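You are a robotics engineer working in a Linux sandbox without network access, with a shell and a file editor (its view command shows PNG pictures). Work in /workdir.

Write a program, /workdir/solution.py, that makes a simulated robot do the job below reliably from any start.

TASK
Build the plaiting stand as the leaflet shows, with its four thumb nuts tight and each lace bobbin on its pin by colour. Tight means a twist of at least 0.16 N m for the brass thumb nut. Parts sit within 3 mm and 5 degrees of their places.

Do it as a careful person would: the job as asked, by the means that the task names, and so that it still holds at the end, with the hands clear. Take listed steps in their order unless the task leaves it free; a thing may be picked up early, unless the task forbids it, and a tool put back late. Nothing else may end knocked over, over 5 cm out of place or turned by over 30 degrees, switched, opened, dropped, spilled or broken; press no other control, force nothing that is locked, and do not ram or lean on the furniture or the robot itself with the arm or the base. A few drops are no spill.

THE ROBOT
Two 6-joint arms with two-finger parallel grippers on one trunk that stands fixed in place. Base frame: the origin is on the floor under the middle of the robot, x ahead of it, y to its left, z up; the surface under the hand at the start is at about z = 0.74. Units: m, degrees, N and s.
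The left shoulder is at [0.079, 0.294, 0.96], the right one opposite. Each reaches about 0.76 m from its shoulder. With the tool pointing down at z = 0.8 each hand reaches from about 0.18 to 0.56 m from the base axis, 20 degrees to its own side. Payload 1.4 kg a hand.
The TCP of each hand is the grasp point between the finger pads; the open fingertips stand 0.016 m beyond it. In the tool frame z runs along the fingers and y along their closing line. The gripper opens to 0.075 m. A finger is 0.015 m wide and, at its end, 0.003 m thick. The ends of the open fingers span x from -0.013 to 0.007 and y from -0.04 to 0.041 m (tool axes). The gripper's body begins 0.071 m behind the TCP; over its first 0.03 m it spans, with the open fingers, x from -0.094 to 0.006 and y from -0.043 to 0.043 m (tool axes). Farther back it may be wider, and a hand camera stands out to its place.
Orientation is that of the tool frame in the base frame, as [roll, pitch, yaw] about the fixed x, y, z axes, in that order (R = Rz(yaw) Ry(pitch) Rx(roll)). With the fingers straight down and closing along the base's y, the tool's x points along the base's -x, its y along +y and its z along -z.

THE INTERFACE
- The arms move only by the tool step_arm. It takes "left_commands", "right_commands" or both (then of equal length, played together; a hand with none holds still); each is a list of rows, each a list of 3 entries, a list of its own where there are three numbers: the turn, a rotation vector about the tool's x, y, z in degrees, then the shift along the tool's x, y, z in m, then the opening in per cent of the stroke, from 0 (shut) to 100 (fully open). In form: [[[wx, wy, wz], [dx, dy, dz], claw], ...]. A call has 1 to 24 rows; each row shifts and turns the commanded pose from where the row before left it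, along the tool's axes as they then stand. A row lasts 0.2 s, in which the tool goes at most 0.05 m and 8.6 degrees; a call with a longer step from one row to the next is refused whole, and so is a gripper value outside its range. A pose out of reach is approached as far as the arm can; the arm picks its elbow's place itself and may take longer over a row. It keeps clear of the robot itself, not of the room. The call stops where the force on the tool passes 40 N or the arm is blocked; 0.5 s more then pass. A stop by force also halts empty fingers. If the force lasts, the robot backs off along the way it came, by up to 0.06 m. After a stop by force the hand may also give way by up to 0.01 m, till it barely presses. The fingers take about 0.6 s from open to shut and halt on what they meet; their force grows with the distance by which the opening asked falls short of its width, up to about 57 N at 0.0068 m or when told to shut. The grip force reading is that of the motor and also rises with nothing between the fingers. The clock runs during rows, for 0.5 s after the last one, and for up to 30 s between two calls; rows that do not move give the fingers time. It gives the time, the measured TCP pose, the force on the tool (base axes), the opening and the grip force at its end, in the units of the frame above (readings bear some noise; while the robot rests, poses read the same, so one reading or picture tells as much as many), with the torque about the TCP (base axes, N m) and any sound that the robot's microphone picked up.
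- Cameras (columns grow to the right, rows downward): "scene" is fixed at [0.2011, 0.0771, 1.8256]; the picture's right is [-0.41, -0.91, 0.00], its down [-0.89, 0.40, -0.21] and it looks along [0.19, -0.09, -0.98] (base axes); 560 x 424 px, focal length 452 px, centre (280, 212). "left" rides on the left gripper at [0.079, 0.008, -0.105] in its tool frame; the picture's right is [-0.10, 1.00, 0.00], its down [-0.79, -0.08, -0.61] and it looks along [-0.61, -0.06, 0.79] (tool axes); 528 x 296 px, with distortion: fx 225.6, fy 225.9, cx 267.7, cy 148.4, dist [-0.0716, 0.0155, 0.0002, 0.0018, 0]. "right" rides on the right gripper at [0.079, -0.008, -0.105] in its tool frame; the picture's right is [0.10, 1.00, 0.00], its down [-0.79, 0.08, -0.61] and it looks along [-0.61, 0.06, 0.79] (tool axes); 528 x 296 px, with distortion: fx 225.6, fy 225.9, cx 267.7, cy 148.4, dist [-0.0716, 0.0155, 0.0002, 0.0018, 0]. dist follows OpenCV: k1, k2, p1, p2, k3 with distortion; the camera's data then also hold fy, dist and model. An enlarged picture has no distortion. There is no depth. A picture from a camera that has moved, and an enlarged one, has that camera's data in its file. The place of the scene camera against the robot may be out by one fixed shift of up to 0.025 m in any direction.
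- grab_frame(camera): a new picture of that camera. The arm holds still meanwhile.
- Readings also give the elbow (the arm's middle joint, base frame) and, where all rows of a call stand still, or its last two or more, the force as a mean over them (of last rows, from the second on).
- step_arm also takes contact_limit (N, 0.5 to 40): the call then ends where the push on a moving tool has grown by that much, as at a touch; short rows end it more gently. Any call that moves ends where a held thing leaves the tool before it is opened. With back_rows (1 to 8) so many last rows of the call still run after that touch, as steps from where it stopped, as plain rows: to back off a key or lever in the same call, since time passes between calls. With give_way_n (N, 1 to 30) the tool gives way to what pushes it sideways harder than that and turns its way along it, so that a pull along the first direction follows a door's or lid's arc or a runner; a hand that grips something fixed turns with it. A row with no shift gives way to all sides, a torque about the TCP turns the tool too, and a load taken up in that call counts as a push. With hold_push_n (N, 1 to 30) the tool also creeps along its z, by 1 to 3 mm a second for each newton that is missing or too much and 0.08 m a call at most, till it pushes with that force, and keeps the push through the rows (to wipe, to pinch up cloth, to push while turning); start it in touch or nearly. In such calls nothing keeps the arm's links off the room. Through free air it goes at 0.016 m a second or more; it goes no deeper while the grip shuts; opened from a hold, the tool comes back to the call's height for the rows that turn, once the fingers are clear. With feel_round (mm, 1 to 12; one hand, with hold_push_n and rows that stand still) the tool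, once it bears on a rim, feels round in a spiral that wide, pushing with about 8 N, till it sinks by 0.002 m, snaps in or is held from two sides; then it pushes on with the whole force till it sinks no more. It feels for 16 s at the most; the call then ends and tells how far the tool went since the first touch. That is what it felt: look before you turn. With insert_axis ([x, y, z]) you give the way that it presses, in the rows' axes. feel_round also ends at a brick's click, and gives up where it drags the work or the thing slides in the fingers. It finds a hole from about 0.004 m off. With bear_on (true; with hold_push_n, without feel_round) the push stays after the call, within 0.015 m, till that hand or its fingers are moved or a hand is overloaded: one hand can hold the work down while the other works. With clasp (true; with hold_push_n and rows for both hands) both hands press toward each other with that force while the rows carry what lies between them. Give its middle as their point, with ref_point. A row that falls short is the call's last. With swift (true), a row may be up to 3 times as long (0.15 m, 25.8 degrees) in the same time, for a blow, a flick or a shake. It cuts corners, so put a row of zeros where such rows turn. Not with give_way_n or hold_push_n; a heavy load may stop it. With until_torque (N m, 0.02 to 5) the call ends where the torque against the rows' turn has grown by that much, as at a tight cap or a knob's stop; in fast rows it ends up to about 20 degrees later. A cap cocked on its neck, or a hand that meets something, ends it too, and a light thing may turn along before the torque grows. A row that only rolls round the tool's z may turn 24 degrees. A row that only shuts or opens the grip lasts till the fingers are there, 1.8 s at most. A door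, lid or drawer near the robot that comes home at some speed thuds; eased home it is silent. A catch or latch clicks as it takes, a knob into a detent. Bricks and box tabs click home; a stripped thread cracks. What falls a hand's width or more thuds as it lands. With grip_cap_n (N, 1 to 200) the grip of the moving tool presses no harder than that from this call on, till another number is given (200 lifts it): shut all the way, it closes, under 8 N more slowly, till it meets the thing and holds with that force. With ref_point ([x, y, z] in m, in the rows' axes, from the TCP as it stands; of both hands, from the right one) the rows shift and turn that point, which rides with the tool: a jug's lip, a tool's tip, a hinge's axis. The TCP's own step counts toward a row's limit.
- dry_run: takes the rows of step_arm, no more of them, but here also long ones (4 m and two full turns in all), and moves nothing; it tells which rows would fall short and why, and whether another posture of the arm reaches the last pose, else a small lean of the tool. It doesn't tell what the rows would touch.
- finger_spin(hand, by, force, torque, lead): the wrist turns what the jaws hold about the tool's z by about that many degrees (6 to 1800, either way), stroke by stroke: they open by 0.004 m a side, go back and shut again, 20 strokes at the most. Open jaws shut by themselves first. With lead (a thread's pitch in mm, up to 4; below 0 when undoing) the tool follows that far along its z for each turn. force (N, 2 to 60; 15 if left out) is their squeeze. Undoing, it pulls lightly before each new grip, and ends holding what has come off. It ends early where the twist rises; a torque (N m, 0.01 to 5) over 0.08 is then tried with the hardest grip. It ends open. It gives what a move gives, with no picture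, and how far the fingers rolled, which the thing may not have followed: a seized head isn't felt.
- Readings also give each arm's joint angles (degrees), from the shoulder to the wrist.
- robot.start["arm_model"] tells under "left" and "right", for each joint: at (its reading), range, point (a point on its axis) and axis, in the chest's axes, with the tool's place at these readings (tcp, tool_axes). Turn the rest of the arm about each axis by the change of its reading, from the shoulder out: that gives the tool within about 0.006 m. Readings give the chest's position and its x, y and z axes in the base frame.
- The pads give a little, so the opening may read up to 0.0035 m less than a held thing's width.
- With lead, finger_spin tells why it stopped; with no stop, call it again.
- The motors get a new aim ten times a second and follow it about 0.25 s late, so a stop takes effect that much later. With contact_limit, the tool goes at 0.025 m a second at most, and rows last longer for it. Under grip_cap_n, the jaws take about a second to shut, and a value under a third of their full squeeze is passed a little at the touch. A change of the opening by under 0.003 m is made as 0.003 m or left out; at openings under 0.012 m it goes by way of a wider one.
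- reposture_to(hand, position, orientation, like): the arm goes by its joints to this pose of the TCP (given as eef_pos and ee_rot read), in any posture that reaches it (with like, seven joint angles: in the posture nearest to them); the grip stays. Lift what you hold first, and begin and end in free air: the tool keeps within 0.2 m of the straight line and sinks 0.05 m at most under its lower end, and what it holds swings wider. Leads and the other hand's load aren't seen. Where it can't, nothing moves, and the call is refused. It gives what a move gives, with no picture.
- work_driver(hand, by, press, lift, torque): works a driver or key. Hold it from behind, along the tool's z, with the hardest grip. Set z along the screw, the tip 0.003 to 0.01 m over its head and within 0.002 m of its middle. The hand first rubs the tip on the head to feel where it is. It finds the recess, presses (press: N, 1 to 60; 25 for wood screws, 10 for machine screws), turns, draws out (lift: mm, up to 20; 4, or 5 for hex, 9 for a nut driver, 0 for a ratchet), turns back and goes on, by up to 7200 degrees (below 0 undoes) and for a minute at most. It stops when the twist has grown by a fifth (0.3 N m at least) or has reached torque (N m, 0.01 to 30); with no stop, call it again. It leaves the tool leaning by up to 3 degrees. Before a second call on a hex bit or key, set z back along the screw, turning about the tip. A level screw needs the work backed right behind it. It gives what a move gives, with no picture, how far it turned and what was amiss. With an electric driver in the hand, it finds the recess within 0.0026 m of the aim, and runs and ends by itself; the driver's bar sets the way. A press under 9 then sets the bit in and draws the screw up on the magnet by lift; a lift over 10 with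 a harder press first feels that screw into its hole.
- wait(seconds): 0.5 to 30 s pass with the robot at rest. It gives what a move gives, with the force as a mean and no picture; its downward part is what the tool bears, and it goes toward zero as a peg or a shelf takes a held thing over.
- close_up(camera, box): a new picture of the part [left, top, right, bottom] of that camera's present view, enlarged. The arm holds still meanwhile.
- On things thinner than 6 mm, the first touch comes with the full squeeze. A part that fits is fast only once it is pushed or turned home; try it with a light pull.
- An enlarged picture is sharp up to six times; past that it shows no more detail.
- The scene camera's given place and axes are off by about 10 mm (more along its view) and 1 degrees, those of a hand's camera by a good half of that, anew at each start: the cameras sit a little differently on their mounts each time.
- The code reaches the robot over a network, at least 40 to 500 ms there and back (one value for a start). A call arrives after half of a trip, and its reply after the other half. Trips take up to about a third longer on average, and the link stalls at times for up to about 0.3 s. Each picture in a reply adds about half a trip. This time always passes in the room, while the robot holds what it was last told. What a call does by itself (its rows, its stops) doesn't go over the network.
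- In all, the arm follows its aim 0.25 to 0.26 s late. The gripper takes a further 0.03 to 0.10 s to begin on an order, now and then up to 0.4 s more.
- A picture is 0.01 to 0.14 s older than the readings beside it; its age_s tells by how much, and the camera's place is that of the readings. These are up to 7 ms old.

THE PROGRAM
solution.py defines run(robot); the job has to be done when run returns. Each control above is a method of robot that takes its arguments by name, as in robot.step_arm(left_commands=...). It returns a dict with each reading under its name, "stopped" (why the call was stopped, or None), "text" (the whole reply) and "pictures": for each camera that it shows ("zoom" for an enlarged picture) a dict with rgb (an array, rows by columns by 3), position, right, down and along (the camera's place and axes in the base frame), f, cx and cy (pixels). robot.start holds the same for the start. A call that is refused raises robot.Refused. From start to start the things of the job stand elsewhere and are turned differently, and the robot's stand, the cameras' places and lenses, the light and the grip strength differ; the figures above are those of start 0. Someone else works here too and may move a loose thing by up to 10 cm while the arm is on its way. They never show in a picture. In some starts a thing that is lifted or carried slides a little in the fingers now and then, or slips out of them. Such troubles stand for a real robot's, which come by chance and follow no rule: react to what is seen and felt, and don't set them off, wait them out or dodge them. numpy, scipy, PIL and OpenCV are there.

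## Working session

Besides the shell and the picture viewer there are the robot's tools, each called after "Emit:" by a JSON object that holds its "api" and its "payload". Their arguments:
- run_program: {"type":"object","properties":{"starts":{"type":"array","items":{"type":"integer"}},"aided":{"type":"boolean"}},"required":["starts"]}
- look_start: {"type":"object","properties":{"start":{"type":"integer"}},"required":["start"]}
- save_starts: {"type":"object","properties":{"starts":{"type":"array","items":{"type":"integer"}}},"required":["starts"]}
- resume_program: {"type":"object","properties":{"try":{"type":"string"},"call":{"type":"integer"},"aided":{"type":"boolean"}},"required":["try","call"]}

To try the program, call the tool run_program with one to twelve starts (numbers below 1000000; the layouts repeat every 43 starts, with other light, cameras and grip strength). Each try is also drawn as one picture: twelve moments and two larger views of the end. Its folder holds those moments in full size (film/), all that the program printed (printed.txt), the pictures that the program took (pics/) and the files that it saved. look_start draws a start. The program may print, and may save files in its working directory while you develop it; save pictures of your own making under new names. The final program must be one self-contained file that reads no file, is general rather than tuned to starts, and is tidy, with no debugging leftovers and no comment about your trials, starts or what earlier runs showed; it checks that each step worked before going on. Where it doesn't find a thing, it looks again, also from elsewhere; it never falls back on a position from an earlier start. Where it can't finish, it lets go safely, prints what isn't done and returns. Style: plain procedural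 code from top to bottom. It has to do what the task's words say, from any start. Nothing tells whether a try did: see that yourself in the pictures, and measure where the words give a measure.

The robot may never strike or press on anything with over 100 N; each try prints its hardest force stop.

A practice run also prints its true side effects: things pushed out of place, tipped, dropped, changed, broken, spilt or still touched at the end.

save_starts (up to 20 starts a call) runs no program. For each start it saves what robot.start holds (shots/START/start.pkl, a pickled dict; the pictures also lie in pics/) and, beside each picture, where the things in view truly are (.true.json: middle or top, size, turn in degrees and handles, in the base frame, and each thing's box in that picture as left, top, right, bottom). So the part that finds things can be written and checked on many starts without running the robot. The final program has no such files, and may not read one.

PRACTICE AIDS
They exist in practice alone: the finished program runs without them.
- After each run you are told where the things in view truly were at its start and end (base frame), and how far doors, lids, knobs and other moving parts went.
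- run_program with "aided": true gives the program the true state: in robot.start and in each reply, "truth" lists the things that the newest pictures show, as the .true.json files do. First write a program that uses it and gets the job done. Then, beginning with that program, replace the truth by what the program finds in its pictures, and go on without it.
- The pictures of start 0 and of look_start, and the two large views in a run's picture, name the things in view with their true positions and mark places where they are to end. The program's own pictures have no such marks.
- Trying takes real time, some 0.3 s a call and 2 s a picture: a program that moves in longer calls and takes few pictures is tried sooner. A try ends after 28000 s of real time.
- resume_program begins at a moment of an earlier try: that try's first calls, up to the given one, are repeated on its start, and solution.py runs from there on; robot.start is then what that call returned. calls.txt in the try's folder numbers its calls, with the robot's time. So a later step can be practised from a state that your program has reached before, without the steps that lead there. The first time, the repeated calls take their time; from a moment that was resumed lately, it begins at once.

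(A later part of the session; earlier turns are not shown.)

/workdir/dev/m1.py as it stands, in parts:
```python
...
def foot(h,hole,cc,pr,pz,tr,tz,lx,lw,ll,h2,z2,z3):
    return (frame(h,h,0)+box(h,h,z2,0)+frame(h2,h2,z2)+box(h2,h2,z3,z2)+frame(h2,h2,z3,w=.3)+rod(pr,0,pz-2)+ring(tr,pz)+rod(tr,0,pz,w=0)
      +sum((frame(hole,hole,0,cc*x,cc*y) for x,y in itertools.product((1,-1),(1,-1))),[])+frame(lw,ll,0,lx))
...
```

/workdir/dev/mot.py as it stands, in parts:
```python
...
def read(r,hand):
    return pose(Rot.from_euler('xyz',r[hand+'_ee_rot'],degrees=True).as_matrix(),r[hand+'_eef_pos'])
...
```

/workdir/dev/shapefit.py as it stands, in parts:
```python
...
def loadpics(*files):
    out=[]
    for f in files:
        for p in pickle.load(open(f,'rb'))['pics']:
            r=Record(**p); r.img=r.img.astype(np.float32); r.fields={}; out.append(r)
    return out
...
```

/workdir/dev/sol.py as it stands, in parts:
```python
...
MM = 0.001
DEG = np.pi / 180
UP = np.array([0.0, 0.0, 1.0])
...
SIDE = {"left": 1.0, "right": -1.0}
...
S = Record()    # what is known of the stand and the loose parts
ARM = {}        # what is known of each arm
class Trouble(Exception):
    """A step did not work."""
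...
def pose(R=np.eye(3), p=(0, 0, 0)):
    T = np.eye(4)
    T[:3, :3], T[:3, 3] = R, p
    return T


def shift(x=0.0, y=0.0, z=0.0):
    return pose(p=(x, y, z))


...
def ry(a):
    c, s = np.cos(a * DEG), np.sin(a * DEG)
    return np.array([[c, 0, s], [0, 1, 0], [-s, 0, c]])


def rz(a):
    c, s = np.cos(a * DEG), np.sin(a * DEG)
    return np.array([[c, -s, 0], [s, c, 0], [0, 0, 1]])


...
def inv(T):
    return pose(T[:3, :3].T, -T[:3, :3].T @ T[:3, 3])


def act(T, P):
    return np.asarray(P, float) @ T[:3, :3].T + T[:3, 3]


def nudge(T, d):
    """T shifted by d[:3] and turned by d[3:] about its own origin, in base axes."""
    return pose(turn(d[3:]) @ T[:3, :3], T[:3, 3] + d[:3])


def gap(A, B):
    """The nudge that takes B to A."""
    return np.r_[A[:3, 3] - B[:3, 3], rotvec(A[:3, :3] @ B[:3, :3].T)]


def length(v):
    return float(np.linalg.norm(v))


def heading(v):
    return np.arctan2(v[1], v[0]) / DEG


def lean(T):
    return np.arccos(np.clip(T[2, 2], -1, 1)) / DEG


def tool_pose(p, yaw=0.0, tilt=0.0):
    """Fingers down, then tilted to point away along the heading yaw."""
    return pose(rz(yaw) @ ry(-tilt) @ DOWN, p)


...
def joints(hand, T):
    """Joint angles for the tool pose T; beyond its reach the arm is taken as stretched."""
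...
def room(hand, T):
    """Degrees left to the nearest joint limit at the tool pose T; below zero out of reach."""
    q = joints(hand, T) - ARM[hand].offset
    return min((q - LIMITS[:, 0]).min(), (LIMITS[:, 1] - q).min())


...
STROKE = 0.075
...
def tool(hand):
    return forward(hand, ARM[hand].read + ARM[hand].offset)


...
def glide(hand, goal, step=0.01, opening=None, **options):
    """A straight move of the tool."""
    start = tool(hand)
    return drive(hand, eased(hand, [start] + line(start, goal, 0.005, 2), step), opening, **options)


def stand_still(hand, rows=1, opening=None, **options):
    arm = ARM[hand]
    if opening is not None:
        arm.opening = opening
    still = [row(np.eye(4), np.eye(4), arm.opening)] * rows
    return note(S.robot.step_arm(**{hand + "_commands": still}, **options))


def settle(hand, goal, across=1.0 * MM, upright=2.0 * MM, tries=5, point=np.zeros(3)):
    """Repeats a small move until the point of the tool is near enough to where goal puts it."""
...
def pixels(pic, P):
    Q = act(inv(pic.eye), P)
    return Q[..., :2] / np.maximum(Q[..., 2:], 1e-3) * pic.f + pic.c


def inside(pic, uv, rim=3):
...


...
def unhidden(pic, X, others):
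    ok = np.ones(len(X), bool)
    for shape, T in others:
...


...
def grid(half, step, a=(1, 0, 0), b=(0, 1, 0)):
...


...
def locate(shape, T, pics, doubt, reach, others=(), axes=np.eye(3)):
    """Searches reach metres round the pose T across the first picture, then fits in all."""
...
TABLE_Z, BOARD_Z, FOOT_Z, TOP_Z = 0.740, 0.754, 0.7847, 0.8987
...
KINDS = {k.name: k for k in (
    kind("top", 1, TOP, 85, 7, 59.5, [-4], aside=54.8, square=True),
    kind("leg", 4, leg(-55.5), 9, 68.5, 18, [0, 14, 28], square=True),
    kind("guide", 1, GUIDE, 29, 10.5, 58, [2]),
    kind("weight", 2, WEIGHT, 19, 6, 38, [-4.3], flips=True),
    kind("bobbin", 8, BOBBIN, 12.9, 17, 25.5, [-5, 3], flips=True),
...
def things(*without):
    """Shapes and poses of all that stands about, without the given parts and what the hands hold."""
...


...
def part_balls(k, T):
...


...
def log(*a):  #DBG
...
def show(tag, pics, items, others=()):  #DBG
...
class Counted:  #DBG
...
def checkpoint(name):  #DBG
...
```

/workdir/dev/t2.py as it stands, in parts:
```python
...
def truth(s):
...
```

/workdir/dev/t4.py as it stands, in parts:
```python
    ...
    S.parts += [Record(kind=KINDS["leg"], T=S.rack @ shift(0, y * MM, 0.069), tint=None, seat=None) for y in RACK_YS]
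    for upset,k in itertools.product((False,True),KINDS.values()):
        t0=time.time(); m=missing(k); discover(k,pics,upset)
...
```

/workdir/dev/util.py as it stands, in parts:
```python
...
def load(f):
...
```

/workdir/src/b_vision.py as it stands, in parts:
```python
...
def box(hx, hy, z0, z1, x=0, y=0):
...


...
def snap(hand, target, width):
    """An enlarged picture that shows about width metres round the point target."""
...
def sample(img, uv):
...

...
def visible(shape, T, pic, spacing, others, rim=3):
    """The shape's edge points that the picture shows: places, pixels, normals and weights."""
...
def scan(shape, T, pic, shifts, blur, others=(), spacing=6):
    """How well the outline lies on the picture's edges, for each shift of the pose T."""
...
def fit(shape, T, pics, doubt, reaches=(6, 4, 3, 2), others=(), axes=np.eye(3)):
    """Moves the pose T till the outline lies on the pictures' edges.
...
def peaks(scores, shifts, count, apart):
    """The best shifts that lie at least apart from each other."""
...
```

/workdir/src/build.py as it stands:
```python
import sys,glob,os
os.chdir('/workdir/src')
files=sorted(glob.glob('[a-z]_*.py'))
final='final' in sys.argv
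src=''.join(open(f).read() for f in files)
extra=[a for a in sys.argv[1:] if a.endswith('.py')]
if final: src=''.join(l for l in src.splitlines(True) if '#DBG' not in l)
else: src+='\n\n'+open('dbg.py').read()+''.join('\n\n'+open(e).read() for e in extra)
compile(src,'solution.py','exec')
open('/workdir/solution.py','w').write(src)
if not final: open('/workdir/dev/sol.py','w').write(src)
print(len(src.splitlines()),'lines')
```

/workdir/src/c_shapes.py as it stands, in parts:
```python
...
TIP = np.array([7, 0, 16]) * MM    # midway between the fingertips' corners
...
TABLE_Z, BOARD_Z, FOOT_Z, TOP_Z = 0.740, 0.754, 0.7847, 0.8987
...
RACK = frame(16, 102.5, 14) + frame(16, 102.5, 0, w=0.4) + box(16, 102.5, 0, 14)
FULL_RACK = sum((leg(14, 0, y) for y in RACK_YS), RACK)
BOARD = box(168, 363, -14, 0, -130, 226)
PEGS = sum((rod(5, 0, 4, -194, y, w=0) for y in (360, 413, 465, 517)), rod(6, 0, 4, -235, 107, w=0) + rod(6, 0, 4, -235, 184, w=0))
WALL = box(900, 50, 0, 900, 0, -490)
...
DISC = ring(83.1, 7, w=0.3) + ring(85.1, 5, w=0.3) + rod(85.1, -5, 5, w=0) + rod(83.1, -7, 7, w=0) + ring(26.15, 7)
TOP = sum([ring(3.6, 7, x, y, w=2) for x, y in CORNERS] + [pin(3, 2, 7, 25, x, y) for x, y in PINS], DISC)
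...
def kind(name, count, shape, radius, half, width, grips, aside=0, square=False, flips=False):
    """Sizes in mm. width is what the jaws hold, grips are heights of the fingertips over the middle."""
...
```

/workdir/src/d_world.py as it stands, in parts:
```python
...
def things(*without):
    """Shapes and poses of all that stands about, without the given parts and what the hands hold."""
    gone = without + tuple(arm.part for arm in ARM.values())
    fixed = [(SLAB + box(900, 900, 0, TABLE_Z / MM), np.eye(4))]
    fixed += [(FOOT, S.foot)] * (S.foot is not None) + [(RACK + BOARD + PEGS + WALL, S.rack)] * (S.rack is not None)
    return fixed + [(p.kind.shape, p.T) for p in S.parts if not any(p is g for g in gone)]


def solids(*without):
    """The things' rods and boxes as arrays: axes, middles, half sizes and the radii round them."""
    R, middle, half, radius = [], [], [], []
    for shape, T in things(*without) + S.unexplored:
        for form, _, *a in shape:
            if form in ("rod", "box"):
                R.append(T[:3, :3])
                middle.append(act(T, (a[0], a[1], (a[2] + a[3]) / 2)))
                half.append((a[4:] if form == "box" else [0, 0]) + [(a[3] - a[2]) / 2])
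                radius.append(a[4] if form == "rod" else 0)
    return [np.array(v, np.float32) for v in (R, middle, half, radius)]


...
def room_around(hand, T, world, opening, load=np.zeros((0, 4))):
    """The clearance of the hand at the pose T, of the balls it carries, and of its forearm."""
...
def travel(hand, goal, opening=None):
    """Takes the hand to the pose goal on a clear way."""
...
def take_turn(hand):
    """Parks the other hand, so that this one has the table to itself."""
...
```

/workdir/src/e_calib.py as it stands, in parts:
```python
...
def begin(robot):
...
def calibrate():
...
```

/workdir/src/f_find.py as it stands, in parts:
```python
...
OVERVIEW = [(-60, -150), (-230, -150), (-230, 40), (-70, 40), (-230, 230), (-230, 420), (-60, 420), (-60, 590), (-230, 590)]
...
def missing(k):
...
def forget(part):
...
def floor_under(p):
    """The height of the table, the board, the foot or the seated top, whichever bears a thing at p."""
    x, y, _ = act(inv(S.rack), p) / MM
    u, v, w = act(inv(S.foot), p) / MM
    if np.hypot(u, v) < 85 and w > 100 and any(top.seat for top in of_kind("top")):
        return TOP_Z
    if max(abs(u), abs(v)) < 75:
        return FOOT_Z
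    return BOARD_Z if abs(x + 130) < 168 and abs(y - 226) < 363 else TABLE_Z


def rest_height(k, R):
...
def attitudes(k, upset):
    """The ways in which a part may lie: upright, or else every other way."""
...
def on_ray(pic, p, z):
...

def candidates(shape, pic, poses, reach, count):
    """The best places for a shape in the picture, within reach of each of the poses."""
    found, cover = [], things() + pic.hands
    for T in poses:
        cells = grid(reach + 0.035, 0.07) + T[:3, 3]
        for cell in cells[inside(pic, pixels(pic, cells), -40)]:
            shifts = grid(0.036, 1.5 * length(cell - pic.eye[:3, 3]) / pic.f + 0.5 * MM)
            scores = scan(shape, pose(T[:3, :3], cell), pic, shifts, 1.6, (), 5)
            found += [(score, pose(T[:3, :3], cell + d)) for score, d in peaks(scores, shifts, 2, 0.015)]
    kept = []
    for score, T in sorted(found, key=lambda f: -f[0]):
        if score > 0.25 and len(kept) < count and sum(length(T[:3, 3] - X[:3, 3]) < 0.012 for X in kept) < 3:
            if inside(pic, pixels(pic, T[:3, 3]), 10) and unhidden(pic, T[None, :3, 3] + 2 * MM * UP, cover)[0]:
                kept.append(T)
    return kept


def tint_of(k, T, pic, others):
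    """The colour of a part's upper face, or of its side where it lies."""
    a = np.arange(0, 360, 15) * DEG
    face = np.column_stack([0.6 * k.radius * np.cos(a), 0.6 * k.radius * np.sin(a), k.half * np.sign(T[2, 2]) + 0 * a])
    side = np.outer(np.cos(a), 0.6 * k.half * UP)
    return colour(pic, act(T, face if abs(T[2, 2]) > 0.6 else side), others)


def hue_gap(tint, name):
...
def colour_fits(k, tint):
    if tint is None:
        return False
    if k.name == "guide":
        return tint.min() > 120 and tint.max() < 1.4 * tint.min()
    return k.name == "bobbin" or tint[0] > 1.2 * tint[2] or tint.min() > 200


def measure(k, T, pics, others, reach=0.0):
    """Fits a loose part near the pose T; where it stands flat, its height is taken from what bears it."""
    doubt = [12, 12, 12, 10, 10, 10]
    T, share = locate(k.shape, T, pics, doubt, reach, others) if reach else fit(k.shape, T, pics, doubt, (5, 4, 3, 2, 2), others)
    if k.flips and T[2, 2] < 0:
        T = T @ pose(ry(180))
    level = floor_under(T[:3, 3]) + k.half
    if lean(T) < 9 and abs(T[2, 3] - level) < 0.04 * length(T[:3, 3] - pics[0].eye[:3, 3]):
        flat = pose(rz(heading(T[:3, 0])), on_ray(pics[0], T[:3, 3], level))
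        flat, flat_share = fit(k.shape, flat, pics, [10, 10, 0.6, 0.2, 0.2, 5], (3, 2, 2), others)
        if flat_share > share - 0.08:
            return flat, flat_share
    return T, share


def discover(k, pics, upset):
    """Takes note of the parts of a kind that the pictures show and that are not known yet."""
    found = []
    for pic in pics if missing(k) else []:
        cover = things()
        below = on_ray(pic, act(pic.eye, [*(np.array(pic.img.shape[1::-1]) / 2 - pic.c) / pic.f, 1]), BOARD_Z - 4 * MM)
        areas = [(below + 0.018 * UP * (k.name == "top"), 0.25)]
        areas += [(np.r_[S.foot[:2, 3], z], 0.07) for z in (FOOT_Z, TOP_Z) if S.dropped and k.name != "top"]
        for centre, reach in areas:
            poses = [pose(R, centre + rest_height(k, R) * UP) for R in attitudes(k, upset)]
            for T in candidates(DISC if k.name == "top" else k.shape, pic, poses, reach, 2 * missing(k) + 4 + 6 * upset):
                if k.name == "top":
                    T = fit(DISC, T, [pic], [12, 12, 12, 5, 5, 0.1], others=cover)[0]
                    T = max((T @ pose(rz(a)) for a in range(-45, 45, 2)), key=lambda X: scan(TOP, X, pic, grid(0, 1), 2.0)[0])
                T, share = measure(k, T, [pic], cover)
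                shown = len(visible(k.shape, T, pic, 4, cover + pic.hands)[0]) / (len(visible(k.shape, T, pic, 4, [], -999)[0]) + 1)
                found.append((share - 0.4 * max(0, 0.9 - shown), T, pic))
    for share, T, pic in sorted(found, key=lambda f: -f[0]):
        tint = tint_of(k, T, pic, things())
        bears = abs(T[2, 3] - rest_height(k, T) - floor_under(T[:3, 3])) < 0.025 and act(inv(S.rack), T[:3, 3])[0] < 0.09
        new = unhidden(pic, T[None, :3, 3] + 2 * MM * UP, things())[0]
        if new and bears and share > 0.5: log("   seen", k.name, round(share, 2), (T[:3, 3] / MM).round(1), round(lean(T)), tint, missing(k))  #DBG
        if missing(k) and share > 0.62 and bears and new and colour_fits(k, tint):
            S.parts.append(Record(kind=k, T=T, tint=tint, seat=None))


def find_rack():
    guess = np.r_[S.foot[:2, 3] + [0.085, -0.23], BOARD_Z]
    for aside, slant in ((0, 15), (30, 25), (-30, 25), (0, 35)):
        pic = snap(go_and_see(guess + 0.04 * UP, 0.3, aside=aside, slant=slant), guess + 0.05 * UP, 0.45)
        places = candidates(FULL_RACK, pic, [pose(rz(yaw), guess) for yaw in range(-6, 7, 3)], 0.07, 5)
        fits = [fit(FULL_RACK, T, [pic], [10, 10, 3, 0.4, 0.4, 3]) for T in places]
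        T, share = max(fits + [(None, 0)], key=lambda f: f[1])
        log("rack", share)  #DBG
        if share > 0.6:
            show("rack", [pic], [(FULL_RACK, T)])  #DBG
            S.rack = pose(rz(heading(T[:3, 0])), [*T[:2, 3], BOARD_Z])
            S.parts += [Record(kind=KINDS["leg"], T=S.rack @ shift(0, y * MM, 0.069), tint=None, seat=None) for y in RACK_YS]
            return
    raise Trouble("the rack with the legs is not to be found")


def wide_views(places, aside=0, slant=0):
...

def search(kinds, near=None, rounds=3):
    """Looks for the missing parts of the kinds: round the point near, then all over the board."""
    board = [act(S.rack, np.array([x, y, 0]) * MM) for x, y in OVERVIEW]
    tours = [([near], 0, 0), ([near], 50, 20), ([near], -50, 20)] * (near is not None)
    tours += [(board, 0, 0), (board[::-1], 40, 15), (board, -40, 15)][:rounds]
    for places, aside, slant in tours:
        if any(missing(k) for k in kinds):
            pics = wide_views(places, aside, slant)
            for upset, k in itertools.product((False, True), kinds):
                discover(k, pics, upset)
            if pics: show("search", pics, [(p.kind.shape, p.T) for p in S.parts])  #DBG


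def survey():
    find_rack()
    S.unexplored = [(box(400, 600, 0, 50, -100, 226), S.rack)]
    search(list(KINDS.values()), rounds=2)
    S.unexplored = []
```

```bash
cd /workdir/dev; cat > t5.py <<'E'
from t2 import *
import sol
sol.log=lambda *a:None
for s in map(int,sys.argv[1:]):
    keep,arms=pickle.load(open(glob.glob(f'/workdir/runs/010_start{s}/ck/*')[0],'rb')); ARM.update(arms); vars(S).update(keep); S.dropped=False; S.parts=[]; S.rack=None
    pics=loadpics(f'/workdir/runs/010_start{s}/dbg/021_survey.pkl'); tr=truth(s)
    bias=S.foot[:3,3]-np.r_[[t for t in tr if 'foot' in t['name']][0]['centre'][:2],FOOT_Z]
    out={}
    for t in tr:
        name=[n for n in ('guide','weight','bobbin','nut') if n in t['name']]
        if not name or t['tilt']>3: continue
        k=KINDS[name[0]]; c=np.array(t['centre'])+bias
        for i,p in enumerate(pics):
            if inside(p,pixels(p,c),40) and unhidden(p,c+grid(.02,.02),p.hands).all():
                T,q=locate(k.shape,shift(*c),[p],[20,20,20,.3,.3,1],.012)
                out.setdefault((k.name,p.hand),[]).append(f"{i}:{(T[2,3]-c[2])/MM:.0f}/{q:.2f}")
    for key in sorted(out): print(s,*key,' '.join(out[key][:9]))
E
python3 t5.py 4 7 19 3
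```

```text
4 bobbin right 3:-5/0.83 0:-11/0.77 2:-4/0.76 3:-5/0.77 3:-9/0.77 0:-8/0.88 1:-6/0.75 2:-1/0.77 0:-6/0.84
4 guide left 4:-1/0.76 5:-5/0.81
4 weight right 2:-1/0.86 1:-6/0.85 2:-3/0.90
7 bobbin right 1:-8/0.81 2:-4/0.82 0:-4/0.83 3:-3/0.85 3:-4/0.84 1:-5/0.83 2:-3/0.86 0:-5/0.82 3:-2/0.85
7 guide left 4:1/0.78 5:-1/0.81
7 weight left 4:-1/0.90
7 weight right 2:-6/0.89
19 bobbin right 1:-7/0.77 0:-7/0.81 2:-7/0.78 3:-3/0.83 3:-5/0.83 0:-5/0.85 2:-9/0.77 3:-3/0.87 2:-2/0.78
19 weight left 4:-2/0.90 5:-3/0.89 5:-4/0.91
3 bobbin right 2:-4/0.85 0:-7/0.86 3:-3/0.83 3:-5/0.88 0:-6/0.91 3:-5/0.86 0:-6/0.78 2:-3/0.77
3 guide left 4:-1/0.76 5:-1/0.67
3 weight left 4:-2/0.89 5:-2/0.91
3 weight right 1:-8/0.81 2:-3/0.92
```

```bash
cd /workdir/src && python3 - <<'E'
s=open('f_find.py').read()
a=s.index('def candidates('); b=s.index('def tint_of(')
s=s[:a]+'''def candidates(shape, pic, poses, reach):
    """Scores and places for a shape in the picture, within reach of each of the poses; the best come first."""
    found = []
    for T in poses:
        cells = grid(reach + 0.035, 0.07) + T[:3, 3]
        for cell in cells[inside(pic, pixels(pic, cells), -40)]:
            shifts = grid(0.036, 1.5 * length(cell - pic.eye[:3, 3]) / pic.f + 0.5 * MM)
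            scores = scan(shape, pose(T[:3, :3], cell), pic, shifts, 1.6, (), 5)
            found += [(score, pose(T[:3, :3], cell + d)) for score, d in peaks(scores, shifts, 3, 0.015) if score > 0.25]
    return sorted(found, key=lambda f: -f[0])


def stands_out(k, T, pic):
    """The share of a part's image that has a colour unlike all that lies round it."""
    uv = pixels(pic, part_balls(k, T)[:, :3])
    middle, rim = uv.mean(0), uv[ConvexHull(uv, qhull_options="QJ").vertices]
    d = np.log(sample(pic.img, middle + 0.7 * (uv[::3] - middle)) + 8)[:, None] - np.log(sample(pic.img, middle + 1.3 * (rim - middle)) + 8)
    unlike = np.linalg.norm(d - 0.65 * d.mean(2, keepdims=True), axis=2) > 0.2
    return float(np.mean(unlike.mean(1) ** 4))


def is_new(k, T, pic, cover):
    """Whether a part may lie at T, in plain view and clear of what is known."""
    p = T[:3, 3]
    return (inside(pic, pixels(pic, p), 10) and act(inv(S.rack), p)[0] < 0.09
            and abs(p[2] - rest_height(k, T) - floor_under(p)) < 0.025 and unhidden(pic, p[None] + 2 * MM * UP, cover)[0])


'''+s[b:]
s=s.replace("if flat_share > share - 0.08:","if flat_share > share - 0.16:")
a=s.index('def discover('); b=s.index('def find_rack(')
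s=s[:a]+'''def likely_places(k, pic, upset):
    """The few poses in the picture that look most like a part of the kind."""
    below = on_ray(pic, act(pic.eye, [*(np.array(pic.img.shape[1::-1]) / 2 - pic.c) / pic.f, 1]), BOARD_Z - 4 * MM)
    areas = [(below + 0.018 * UP * (k.name == "top"), 0.25)]
    areas += [(np.r_[S.foot[:2, 3], z], 0.07) for z in (FOOT_Z, TOP_Z) if S.dropped and k.name != "top"]
    cover, rated, kept = things() + pic.hands, [], []
    for centre, reach in areas:
        poses = [pose(R, centre + rest_height(k, R) * UP) for R in attitudes(k, upset)]
        for score, T in candidates(DISC if k.name == "top" else k.shape, pic, poses, reach)[:600]:
            rated.append((score * (0.2 + stands_out(k, T, pic)), T))
    for _, T in sorted(rated, key=lambda r: -r[0])[:100]:
        if len(kept) < missing(k) + 4 and sum(length(T[:3, 3] - X[:3, 3]) < 0.012 for X in kept) <= 2 * upset:
            kept += [T] * bool(is_new(k, T, pic, cover))
    return kept


def discover(k, pics, upset):
    """Takes note of the parts of a kind that the pictures show and that are not known yet."""
    found, cover = [], things()
    for pic in pics if missing(k) else []:
        for T in likely_places(k, pic, upset):
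            if k.name == "top":
                T = fit(DISC, T, [pic], [12, 12, 12, 5, 5, 0.1], others=cover)[0]
                T = max((T @ pose(rz(a)) for a in range(-45, 45, 2)), key=lambda X: scan(TOP, X, pic, grid(0, 1), 2.0)[0])
            T, share = measure(k, T, [pic], cover)
            shown = len(visible(k.shape, T, pic, 4, cover + pic.hands)[0]) / (len(visible(k.shape, T, pic, 4, [], -999)[0]) + 1)
            found.append((share - 0.4 * max(0, 0.9 - shown) - max(0, 0.2 + 0.3 * upset - stands_out(k, T, pic)), T, pic))
    for share, T, pic in sorted(found, key=lambda f: -f[0]):
        tint = tint_of(k, T, pic, things())
        if share > 0.5 and is_new(k, T, pic, things()) and colour_fits(k, tint): log("   seen", k.name, round(share, 2), round(stands_out(k, T, pic), 2), (T[:3, 3] / MM).round(), round(lean(T)), tint.round(), missing(k))  #DBG
        if missing(k) and share > 0.62 and is_new(k, T, pic, things()) and colour_fits(k, tint):
            S.parts.append(Record(kind=k, T=T, tint=tint, seat=None))


'''+s[b:]
s=s.replace('''        places = candidates(FULL_RACK, pic, [pose(rz(yaw), guess) for yaw in range(-6, 7, 3)], 0.07, 5)
        fits = [fit(FULL_RACK, T, [pic], [10, 10, 3, 0.4, 0.4, 3]) for T in places]
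''','''        places = candidates(FULL_RACK, pic, [pose(rz(yaw), guess) for yaw in range(-6, 7, 3)], 0.07)[:8]
        fits = [fit(FULL_RACK, T, [pic], [10, 10, 3, 0.4, 0.4, 3]) for _, T in places]
''')
open('f_find.py','w').write(s)
E
python3 build.py exp/survey.py; cd ../dev; sed -i 's/for T in candidates(FULL_RACK,pic,\(.*\),.07,2):/for _,T in candidates(FULL_RACK,pic,\1,.07)[:2]:/' t4.py
(python3 t4.py 4 > /tmp/a4.txt &  python3 t4.py 19 > /tmp/a19.txt; wait); cat /tmp/a4.txt /tmp/a19.txt | cut -c1-110 | grep -v "seen bobbin.*\] 0 \[" | head -50
```

```text
1174 lines
START 4 rack 0.8076556004888954
   seen top 0.86 1.0 [516. 290. 774.] 1 [228. 182. 129.] 1
top False missing 0 9.7 s
   seen guide 0.76 0.78 [305. 107. 764.] 0 [255. 249. 248.] 1
guide False missing 0 3.8 s
   seen weight 0.89 1.0 [278. -57. 760.] 0 [256. 255. 252.] 2
   seen weight 0.88 1.0 [ 333. -125.  760.] 0 [206. 167.  80.] 1
weight False missing 0 3.3 s
   seen bobbin 0.74 0.86 [423. -83. 764.] 6 [ 71. 146. 153.] 4
   seen bobbin 0.7 1.0 [ 434. -177.  763.] 2 [218. 137.  93.] 1
bobbin False missing 0 4.1 s
   seen nut 0.92 1.0 [358. 354. 760.] 0 [229. 187.  93.] 4
   seen nut 0.9 1.0 [368. 174. 760.] 0 [190. 150.  71.] 3
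nut False missing 2 3.1 s
   seen nut 0.81 0.96 [268. 190. 763.] 89 [34. 32. 13.] 2
   seen nut 0.77 1.0 [379. 303. 757.] 12 [122.  91.  39.] 1
   seen nut 0.74 0.76 [524. 581. 761.] 53 [121.  89.  29.] 0
   seen nut 0.67 0.7 [532. 580. 761.] 50 [175. 141.  49.] 0
   seen nut 0.66 0.84 [504. 575. 761.] 48 [92. 68. 26.] 0
   seen nut 0.52 0.85 [265. 237. 759.] 21 [181. 146.  70.] 0
   seen nut 0.52 0.89 [501. 578. 759.] 51 [115.  92.  42.] 0
nut True missing 0 28.4 s
[]
START 19 rack 0.8346472681426325
   seen top 0.9 0.82 [464. 295. 774.] 0 [211. 163. 105.] 1
top False missing 0 10.9 s
   seen guide 0.73 0.79 [329. 435. 756.] 17 [255. 252. 249.] 1
guide False missing 0 3.6 s
   seen weight 0.89 1.0 [262.  97. 760.] 0 [248. 202.  95.] 2
   seen weight 0.86 1.0 [260. 223. 760.] 0 [250. 237. 138.] 1
weight False missing 0 3.1 s
bobbin False missing 1 4.1 s
   seen nut 0.92 1.0 [247. 175. 760.] 0 [250. 246. 185.] 4
   seen nut 0.91 1.0 [339. 288. 760.] 0 [192. 149.  64.] 3
   seen nut 0.89 1.0 [341. 213. 760.] 0 [227. 183.  81.] 2
nut False missing 1 3.1 s
   seen bobbin 0.91 1.0 [ 485. -347.  754.] 88 [20. 76. 77.] 1
   seen bobbin 0.75 0.84 [538. -22. 770.] 53 [126. 125. 119.] 0
   seen bobbin 0.75 0.78 [537.  -6. 771.] 53 [129. 129. 123.] 0
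   seen bobbin 0.74 0.58 [188. -24. 769.] 90 [186. 178. 171.] 0
   seen bobbin 0.73 0.8 [579. -84. 772.] 47 [117. 115. 107.] 0
   seen bobbin 0.72 0.62 [187.  47. 768.] 90 [256. 256. 256.] 0
   seen bobbin 0.71 0.62 [536.  20. 771.] 53 [129. 128. 122.] 0
   seen bobbin 0.71 0.75 [563. 147. 772.] 51 [135. 136. 125.] 0
   seen bobbin 0.7 0.61 [536.  71. 771.] 53 [119. 118. 112.] 0
   seen bobbin 0.65 1.0 [262.  80. 772.] 44 [133. 128. 121.] 0
   seen bobbin 0.62 0.78 [ 520. -260.  770.] 54 [124.  88.  57.] 0
   seen bobbin 0.6 0.86 [254.  80. 772.] 45 [129. 125. 118.] 0
   seen bobbin 0.6 0.9 [533. 650. 768.] 47 [121. 112.  65.] 0
   seen bobbin 0.54 0.99 [259.  77. 771.] 43 [186. 159. 113.] 0
```

```bash
cd /workdir/src && python3 - <<'E'
s=open('f_find.py').read()
s=s.replace("if lean(T) < 9 and abs(T[2, 3] - level) < 0.04 * length","if lean(T) < 20 and abs(T[2, 3] - level) < 0.05 * length")
s=s.replace("abs(x + 130) < 168 and abs(y - 226) < 363","abs(x + 130) < 174 and abs(y - 226) < 369")
s=s.replace('''    return k.name == "bobbin" or tint[0]''','''    if k.name == "bobbin":
        return hue_gap(tint, "black") > 0.3 or tint.max() < 110
    return tint[0]''')
open('f_find.py','w').write(s)
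E
python3 build.py exp/survey.py; cd ../dev; cat > t6.py <<'E'
exec(open('t4.py').read().split("    for upset,k in")[0].replace("for s in map(int,sys.argv[1:]):","for s in [int(sys.argv[1])]:"))
k=KINDS['nut']
for i,pic in enumerate(pics):
    if i<4: continue
    for T in likely_places(k,pic,False)[:3]:
        T2,q=measure(k,T,[pic],things()); T3,q3=measure(k,T,[pic],[])
        if q3>.5: print(i,(T[:3,3]/MM).round(),(T2[:3,3]/MM).round(),round(lean(T2)),round(q,2),round(q3,2),round(stands_out(k,T2,pic),2))
E
python3 t6.py 4; python3 t6.py 19
```

```text
1176 lines
START 4 rack 0.8076556004888954
4 [369. 174. 756.] [368. 174. 760.] 0 0.94 0.93 1.0
4 [306. 103. 756.] [304. 105. 760.] 0 0.51 0.51 0.66
5 [360. 355. 756.] [358. 354. 760.] 0 0.95 0.94 1.0
5 [368. 174. 756.] [365. 176. 760.] 0 0.92 0.92 1.0
5 [268. 238. 756.] [269. 237. 746.] 0 0.53 0.53 0.92
6 [368. 175. 756.] [368. 176. 760.] 0 0.94 0.92 1.0
8 [359. 354. 756.] [356. 354. 760.] 0 0.93 0.93 1.0
START 19 rack 0.8346472681426325
4 [343. 214. 756.] [341. 213. 760.] 0 0.93 0.89 1.0
5 [248. 173. 756.] [247. 175. 760.] 0 0.95 0.91 1.0
5 [342. 213. 756.] [339. 215. 760.] 0 0.93 0.93 1.0
5 [341. 289. 756.] [339. 288. 760.] 0 0.95 0.92 1.0
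8 [340. 288. 756.] [339. 289. 760.] 0 0.91 0.86 0.96
8 [330. 441. 756.] [333. 443. 746.] 0 0.58 0.54 0.71
```

View /tmp/d19.png

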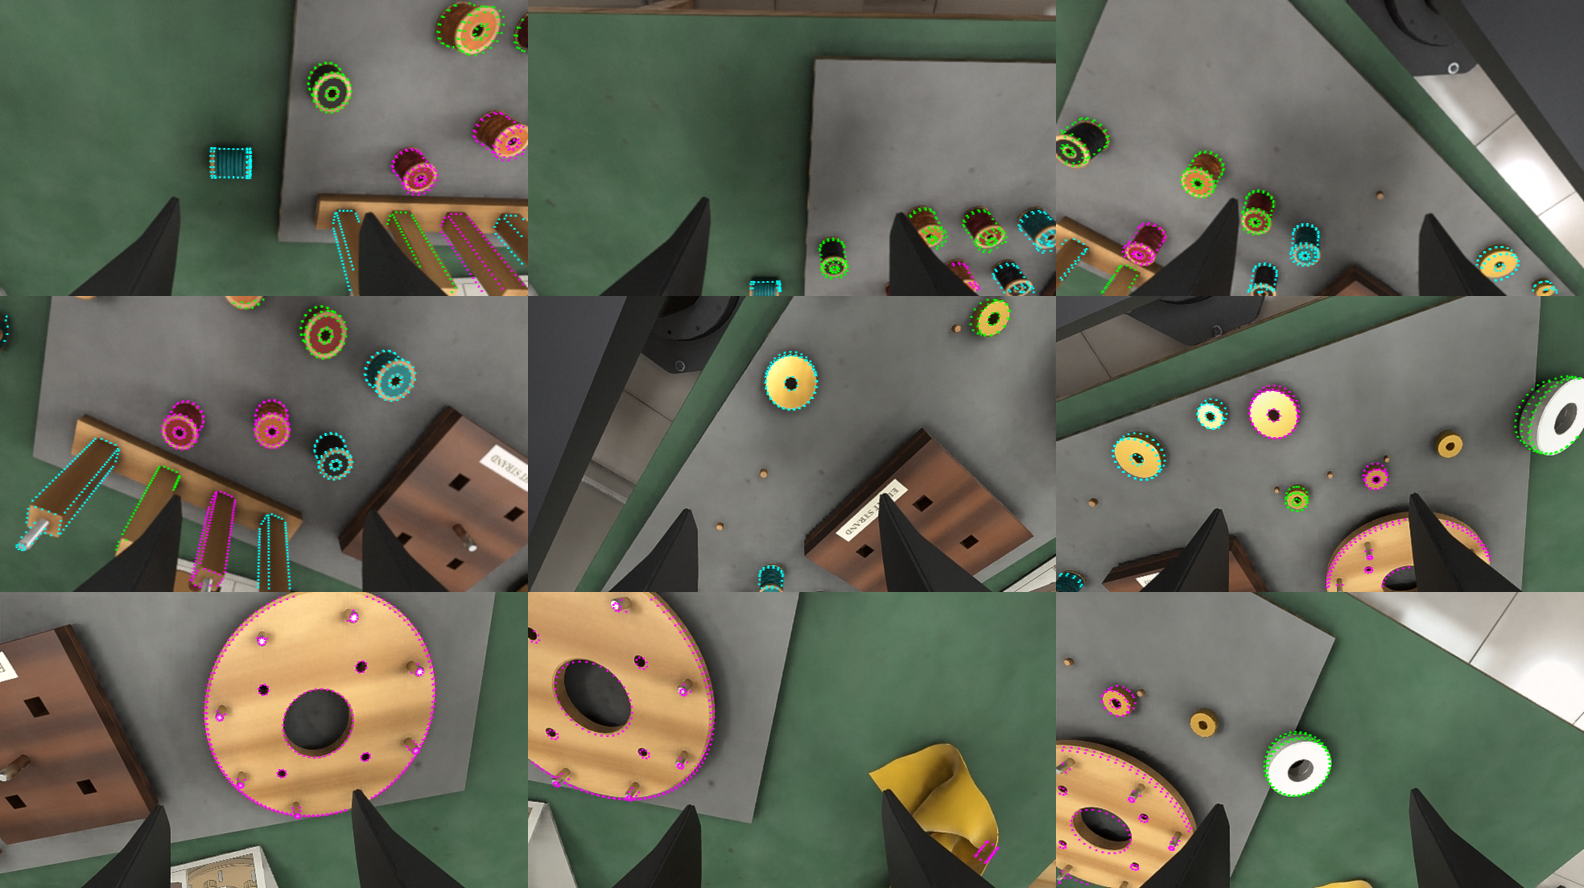

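```bash
cd /workdir/src && python3 - <<'E'
s=open('d_world.py').read()
s=s.replace("(RACK + BOARD + PEGS + WALL, S.rack)","(RACK + BOARD, S.rack)").replace("S.unexplored","S.keep_off")
open('d_world.py','w').write(s)
s=open('e_calib.py').read().replace("S.unexplored","S.keep_off")
open('e_calib.py','w').write(s)
s=open('f_find.py').read()
s=s.replace("S.unexplored = [(box(400, 600, 0, 50, -100, 226), S.rack)]","S.keep_off = [(WALL + box(400, 600, 0, 50, -100, 226), S.rack)]").replace("S.unexplored = []","S.keep_off = [(WALL + PEGS, S.rack)]")
s=s.replace("def discover(k, pics, upset):","def discover(k, pics, upset, least=0.62):").replace("missing(k) and share > 0.62 and","missing(k) and share > least and")
s=s.replace('''    for places, aside, slant in tours:
''','''    for n, (places, aside, slant) in enumerate(tours):
''').replace("discover(k, pics, upset)\n","discover(k, pics, upset, 0.76 if upset and n < len(tours) - 1 else 0.62)\n")
open('f_find.py','w').write(s)
E
cat > g_grip.py <<'E'


# ---------------------------------------------------------------- planning a grip

TILTS = range(-50, 81, 5)
MARGIN = 5 * MM    # between an open finger and the part


def grip_pose(k, tilt, height, side=1):
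    """The tool's pose in the frame of a part that it holds with the fingers tilted."""
    R = tool_pose(np.zeros(3), 0, tilt)[:3, :3]
    corner, other_corner = R @ TIP, R @ (TIP - [13 * MM, 0, 0])
    behind = np.interp(tilt, [-30, 0, 90], [6, 7.5, -7.5]) * MM
    return pose(R, [-behind - corner[0], side * k.aside, height - min(corner[2], other_corner[2])])


def turns_of(k):
    return [pose(rz(a)) for a in range(0, 360, 90 if k.square else 15)]


def easiest(hand, poses, grip, world, opening, rise):
    """Of the poses of a part, the one at which the hand can best hold it, and its cost."""
    options = []
    for P in poses:
        T = P @ grip
        slack = min(room(hand, T), room(hand, shift(z=rise) @ T))
        if slack > 3:
            q = joints(hand, T)
            options.append((max(0, 16 - slack) + abs(q[4] - 90) / 6 + abs(q[5]) / 20 + 20 * max(0, T[2, 2] + 0.6), P))
    best = np.inf, None
    for cost, P in sorted(options, key=lambda o: o[0]):
        if cost < best[0] and room_around(hand, P @ grip, world, opening) > 0.4 * MM:
            free = min(room_around(hand, shift(z=z) @ P @ grip, world, opening) for z in (5 * MM, 0.02))
            if free > 2.5 * MM:
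                best = min(best, (cost + 5 * max(0, 6.5 - free / MM), P), key=lambda b: b[0])
    return best


def plan_move(part, start, goals, rise):
    """The best hand and grip to take a part from the pose start to one of the poses goals, or None."""
    k, world, best = part.kind, solids(part), None
    opening = min(k.width + 2 * MARGIN, STROKE)
    ends = [start] + [start @ pose(ry(180))] * (k.flips and lean(start) > 50)
    starts = [P @ X for P in ends for X in turns_of(k)]
    goals = [P @ X for P in goals for X in turns_of(k)]
    options = itertools.product(TILTS, enumerate(k.grips), (1, -1) if k.aside else (1,), SIDE)
    for cost, tilt, height, side, hand in sorted((abs(t - 10) / 3 + 3 * i, t, h, s, hand) for t, (i, h), s, hand in options):
        if best and cost >= best.cost:
            break
        grip = grip_pose(k, tilt, height, side)
        there, Q = easiest(hand, goals, grip, world, opening, rise)
        if Q is not None and not (best and cost + there >= best.cost):
            here, P = easiest(hand, starts, grip, world, opening, 0.045)
            if P is not None and not (best and cost + there + here >= best.cost):
                best = Record(cost=cost + there + here, hand=hand, grip=grip, start=P, goal=Q, opening=opening, tilt=tilt)
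    if best: log("plan", k.name, best.hand, "tilt", best.tilt, "cost", round(best.cost, 1), "yaws", round(heading(best.start[:3, 0])), round(heading(best.goal[:3, 0])))  #DBG
    return best


# ---------------------------------------------------------------- picking up

def check_neighbours(part, pic):
    """Follows the loose parts that the picture should show, and forgets those that are gone."""
    for other in [p for p in S.parts if p.seat is None and p is not part and p.kind.radius < 0.05 and not p.kind.square]:
        cover, rim = things(other), part_balls(other.kind, other.T)[:, :3]
        if inside(pic, pixels(pic, rim), 8).all() and unhidden(pic, rim + 2 * MM * UP, cover + pic.hands).mean() > 0.9:
            T, share = measure(other.kind, other.T, [pic], cover, 0.008)
            if share < 0.4:
                log("   gone:", other.kind.name, other.T[:3, 3], share)  #DBG
                forget(other)
            elif share > 0.6 and length(T[:3, 3] - other.T[:3, 3]) > 3 * MM:
                other.T = T


def inspect(part, plan):
    """Measures the part from just above its grip. Returns whether the plan still holds."""
    k, hand = part.kind, plan.hand
    take_turn(hand)
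    travel(hand, shift(z=0.04) @ plan.start @ plan.grip, plan.opening)
    count, wide = len(S.parts), snap(hand, plan.start[:3, 3], 0.3)
    close = snap(hand, plan.start[:3, 3], 0.07 + 2.2 * max(k.radius, k.half))
    T, share = measure(k, plan.start, [close], things(part), 0.012)
    log("inspect", k.name, round(share, 2), (gap(T, plan.start) / np.repeat([MM, DEG], 3)).round(1))  #DBG
    show("inspect_" + k.name, [wide, close], [(k.shape, T)], things(part))  #DBG
    if share < 0.5:
        forget(part)
    else:
        tint = tint_of(k, T, close, things(part))
        part.T, part.tint = T, part.tint if tint is None else tint
    check_neighbours(part, wide)
    moved = gap(T, plan.start)
    plan.start = T
    if len(S.parts) < count:
        search([k for k in KINDS.values() if missing(k)], part.T[:3, 3], [wide], rounds=0)
        return False
    return length(moved[:3]) < 6 * MM and length(moved[3:]) < 6 * DEG


def squared(k, hold, grip):
    """The part's pose in the tool as the closed jaws centre and align it."""
    planned = inv(grip)
    d = gap(hold, planned)
    return nudge(planned, d * [1, 0, 1, 0, 1, 0])


def take(part, plan):
    """Grips the part and lifts it clear."""
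    k, hand, arm = part.kind, plan.hand, ARM[plan.hand]
    goal = plan.start @ plan.grip
    if glide(hand, shift(z=0.012) @ goal, 0.012) or not settle(hand, shift(z=0.012) @ goal, 2 * MM) or glide(hand, goal, 0.004):
        raise Trouble(f"the way to the {k.name} is blocked")
    settle(hand, goal, 1.2 * MM, 1.0 * MM, 3)
    before = tool(hand)
    log("   at grip", (gap(before, goal) / np.repeat([MM, DEG], 3)).round(1))  #DBG
    if before[2, 3] - goal[2, 3] > 3 * MM:
        raise Trouble(f"the fingers do not get round the {k.name}")
    stand_still(hand, 1, 0.0)
    log("   closed", arm.gap, S.reply[hand + "_grip_force"], (gap(tool(hand), before) / np.repeat([MM, DEG], 3)).round(1))  #DBG
    if abs(arm.gap + 1.5 * MM - k.width) > 3.5 * MM:
        stand_still(hand, 1, plan.opening)
        raise Trouble(f"the {k.name} is not between the fingers")
    arm.part, arm.hold, arm.held = part, squared(k, inv(tool(hand)) @ plan.start, plan.grip), arm.gap
    glide(hand, shift(z=0.03) @ tool(hand), 0.006)
E
python3 - <<'E'
s=open('/workdir/src/f_find.py').read()
a=s.index('def search('); b=s.index('def survey(')
s=s[:a]+'''def search(kinds, near=None, pics=(), rounds=3):
    """Looks for the missing parts of the kinds: in the pictures, round the point near, then all over the board."""
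    board = [act(S.rack, np.array([x, y, 0]) * MM) for x, y in OVERVIEW]
    tours = [([], 0, 0), ([near], 0, 0), ([near], 50, 20), ([near], -50, 20)] * (near is not None)
    tours += [(board, 0, 0), (board[::-1], 40, 15), (board, -40, 15)][:rounds]
    for n, (places, aside, slant) in enumerate(tours):
        if any(missing(k) for k in kinds):
            views = wide_views(places, aside, slant) if places else pics
            for upset, k in itertools.product((False, True), kinds):
                discover(k, views, upset, 0.76 if upset and (n < len(tours) - 1 or not rounds) else 0.62)
            if views: show("search", views, [(p.kind.shape, p.T) for p in S.parts])  #DBG


'''+s[b:]
open('/workdir/src/f_find.py','w').write(s)
E
cat > exp/prep.py <<'E'
def run(robot):
    begin(Counted(robot))
    calibrate()
    survey()
    for p in S.parts: log(p.kind.name,(p.T[:3,3]/MM).round(),round(lean(p.T)),None if p.tint is None else p.tint.round())
    checkpoint('survey')
E
python3 build.py exp/prep.py
```

```text
1279 lines
```

Emit:
{"api": "run_program", "payload": {"starts": [17,7]}}

```text
start 17: the program ran to its end; ended at 126 s after 69 calls; force stops 0; side effects: none; picture: runs/011_start17/film.png
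truly, at the start (base frame, m): plaiting stand foot middle [0.445, 0.065, 0.784], turned -90.0 degrees; brass counterweight middle [0.259, -0.048, 0.76], turned 125.0 degrees; brass counterweight middle [0.322, -0.097, 0.76], turned -17.0 degrees; stand leg middle [0.53, -0.08, 0.823], turned -90.0 degrees; stand leg middle [0.53, -0.132, 0.823], turned -90.0 degrees; stand leg middle [0.53, -0.184, 0.823], turned -90.0 degrees; stand leg middle [0.53, -0.236, 0.823], turned -90.0 degrees; round stand top middle [0.47, 0.295, 0.784], turned -90.0 degrees; white lace guide middle [0.3, 0.12, 0.764], turned -90.0 degrees; red lace bobbin middle [0.375, -0.127, 0.771], turned -90.0 degrees; red lace bobbin middle [0.445, -0.184, 0.771], turned -90.0 degrees; black lace bobbin middle [0.454, -0.054, 0.771], turned 41.0 degrees; black lace bobbin middle [0.395, -0.335, 0.757], turned 179.0 degrees; teal lace bobbin middle [0.449, -0.288, 0.771], turned 92.0 degrees; teal lace bobbin middle [0.375, -0.07, 0.771], turned -90.0 degrees; orange lace bobbin middle [0.351, -0.173, 0.771], turned 96.0 degrees
truly, at the end (base frame, m): plaiting stand foot middle [0.445, 0.065, 0.784], turned -90.0 degrees; brass counterweight middle [0.259, -0.048, 0.76], turned 125.0 degrees; brass counterweight middle [0.322, -0.097, 0.76], turned -17.0 degrees; stand leg middle [0.53, -0.08, 0.823], turned -90.0 degrees; stand leg middle [0.53, -0.132, 0.823], turned -90.0 degrees; stand leg middle [0.53, -0.184, 0.823], turned -90.0 degrees; stand leg middle [0.53, -0.236, 0.823], turned -90.0 degrees; round stand top middle [0.47, 0.295, 0.784], turned -90.0 degrees; white lace guide middle [0.3, 0.12, 0.764], turned -90.0 degrees; red lace bobbin middle [0.375, -0.127, 0.771], turned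 -90.0 degrees; red lace bobbin middle [0.445, -0.184, 0.771], turned -90.0 degrees; black lace bobbin middle [0.454, -0.054, 0.771], turned 41.0 degrees; black lace bobbin middle [0.395, -0.335, 0.757], turned 179.0 degrees; teal lace bobbin middle [0.449, -0.288, 0.771], turned 92.0 degrees; teal lace bobbin middle [0.375, -0.07, 0.771], turned -90.0 degrees; orange lace bobbin middle [0.351, -0.173, 0.771], turned 96.0 degrees

start 7: the program ran to its end; ended at 123 s after 66 calls; force stops 0; side effects: none; picture: runs/011_start7/film.png
truly, at the start (base frame, m): plaiting stand foot middle [0.545, 0.015, 0.784], turned -90.0 degrees; brass counterweight middle [0.425, -0.012, 0.76], turned -118.0 degrees; brass counterweight middle [0.417, -0.102, 0.76], turned 0.0 degrees; stand leg middle [0.63, -0.13, 0.823], turned -90.0 degrees; stand leg middle [0.63, -0.182, 0.823], turned -90.0 degrees; stand leg middle [0.63, -0.234, 0.823], turned -90.0 degrees; stand leg middle [0.63, -0.286, 0.823], turned -90.0 degrees; round stand top middle [0.57, 0.245, 0.784], turned -90.0 degrees; white lace guide middle [0.4, 0.07, 0.764], turned -90.0 degrees; red lace bobbin middle [0.46, -0.194, 0.771], turned 1.0 degrees; red lace bobbin middle [0.578, -0.225, 0.771], turned 129.0 degrees; black lace bobbin middle [0.545, -0.12, 0.771], turned -90.0 degrees; black lace bobbin middle [0.458, -0.328, 0.771], turned -173.0 degrees; teal lace bobbin middle [0.564, -0.28, 0.771], turned 56.0 degrees; teal lace bobbin middle [0.475, -0.12, 0.771], turned -90.0 degrees; orange lace bobbin middle [0.475, -0.234, 0.771], turned -90.0 degrees
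truly, at the end (base frame, m): plaiting stand foot middle [0.545, 0.015, 0.784], turned -90.0 degrees; brass counterweight middle [0.425, -0.012, 0.76], turned -118.0 degrees; brass counterweight middle [0.417, -0.102, 0.76], turned 0.0 degrees; stand leg middle [0.63, -0.13, 0.823], turned -90.0 degrees; stand leg middle [0.63, -0.182, 0.823], turned -90.0 degrees; stand leg middle [0.63, -0.234, 0.823], turned -90.0 degrees; stand leg middle [0.63, -0.286, 0.823], turned -90.0 degrees; round stand top middle [0.57, 0.245, 0.784], turned -90.0 degrees; white lace guide middle [0.4, 0.07, 0.764], turned -90.0 degrees; red lace bobbin middle [0.46, -0.194, 0.771], turned 1.0 degrees; red lace bobbin middle [0.578, -0.225, 0.771], turned 129.0 degrees; black lace bobbin middle [0.545, -0.12, 0.771], turned -90.0 degrees; black lace bobbin middle [0.458, -0.328, 0.771], turned -173.0 degrees; teal lace bobbin middle [0.564, -0.28, 0.771], turned 56.0 degrees; teal lace bobbin middle [0.475, -0.12, 0.771], turned -90.0 degrees; orange lace bobbin middle [0.475, -0.234, 0.771], turned -90.0 degrees
```

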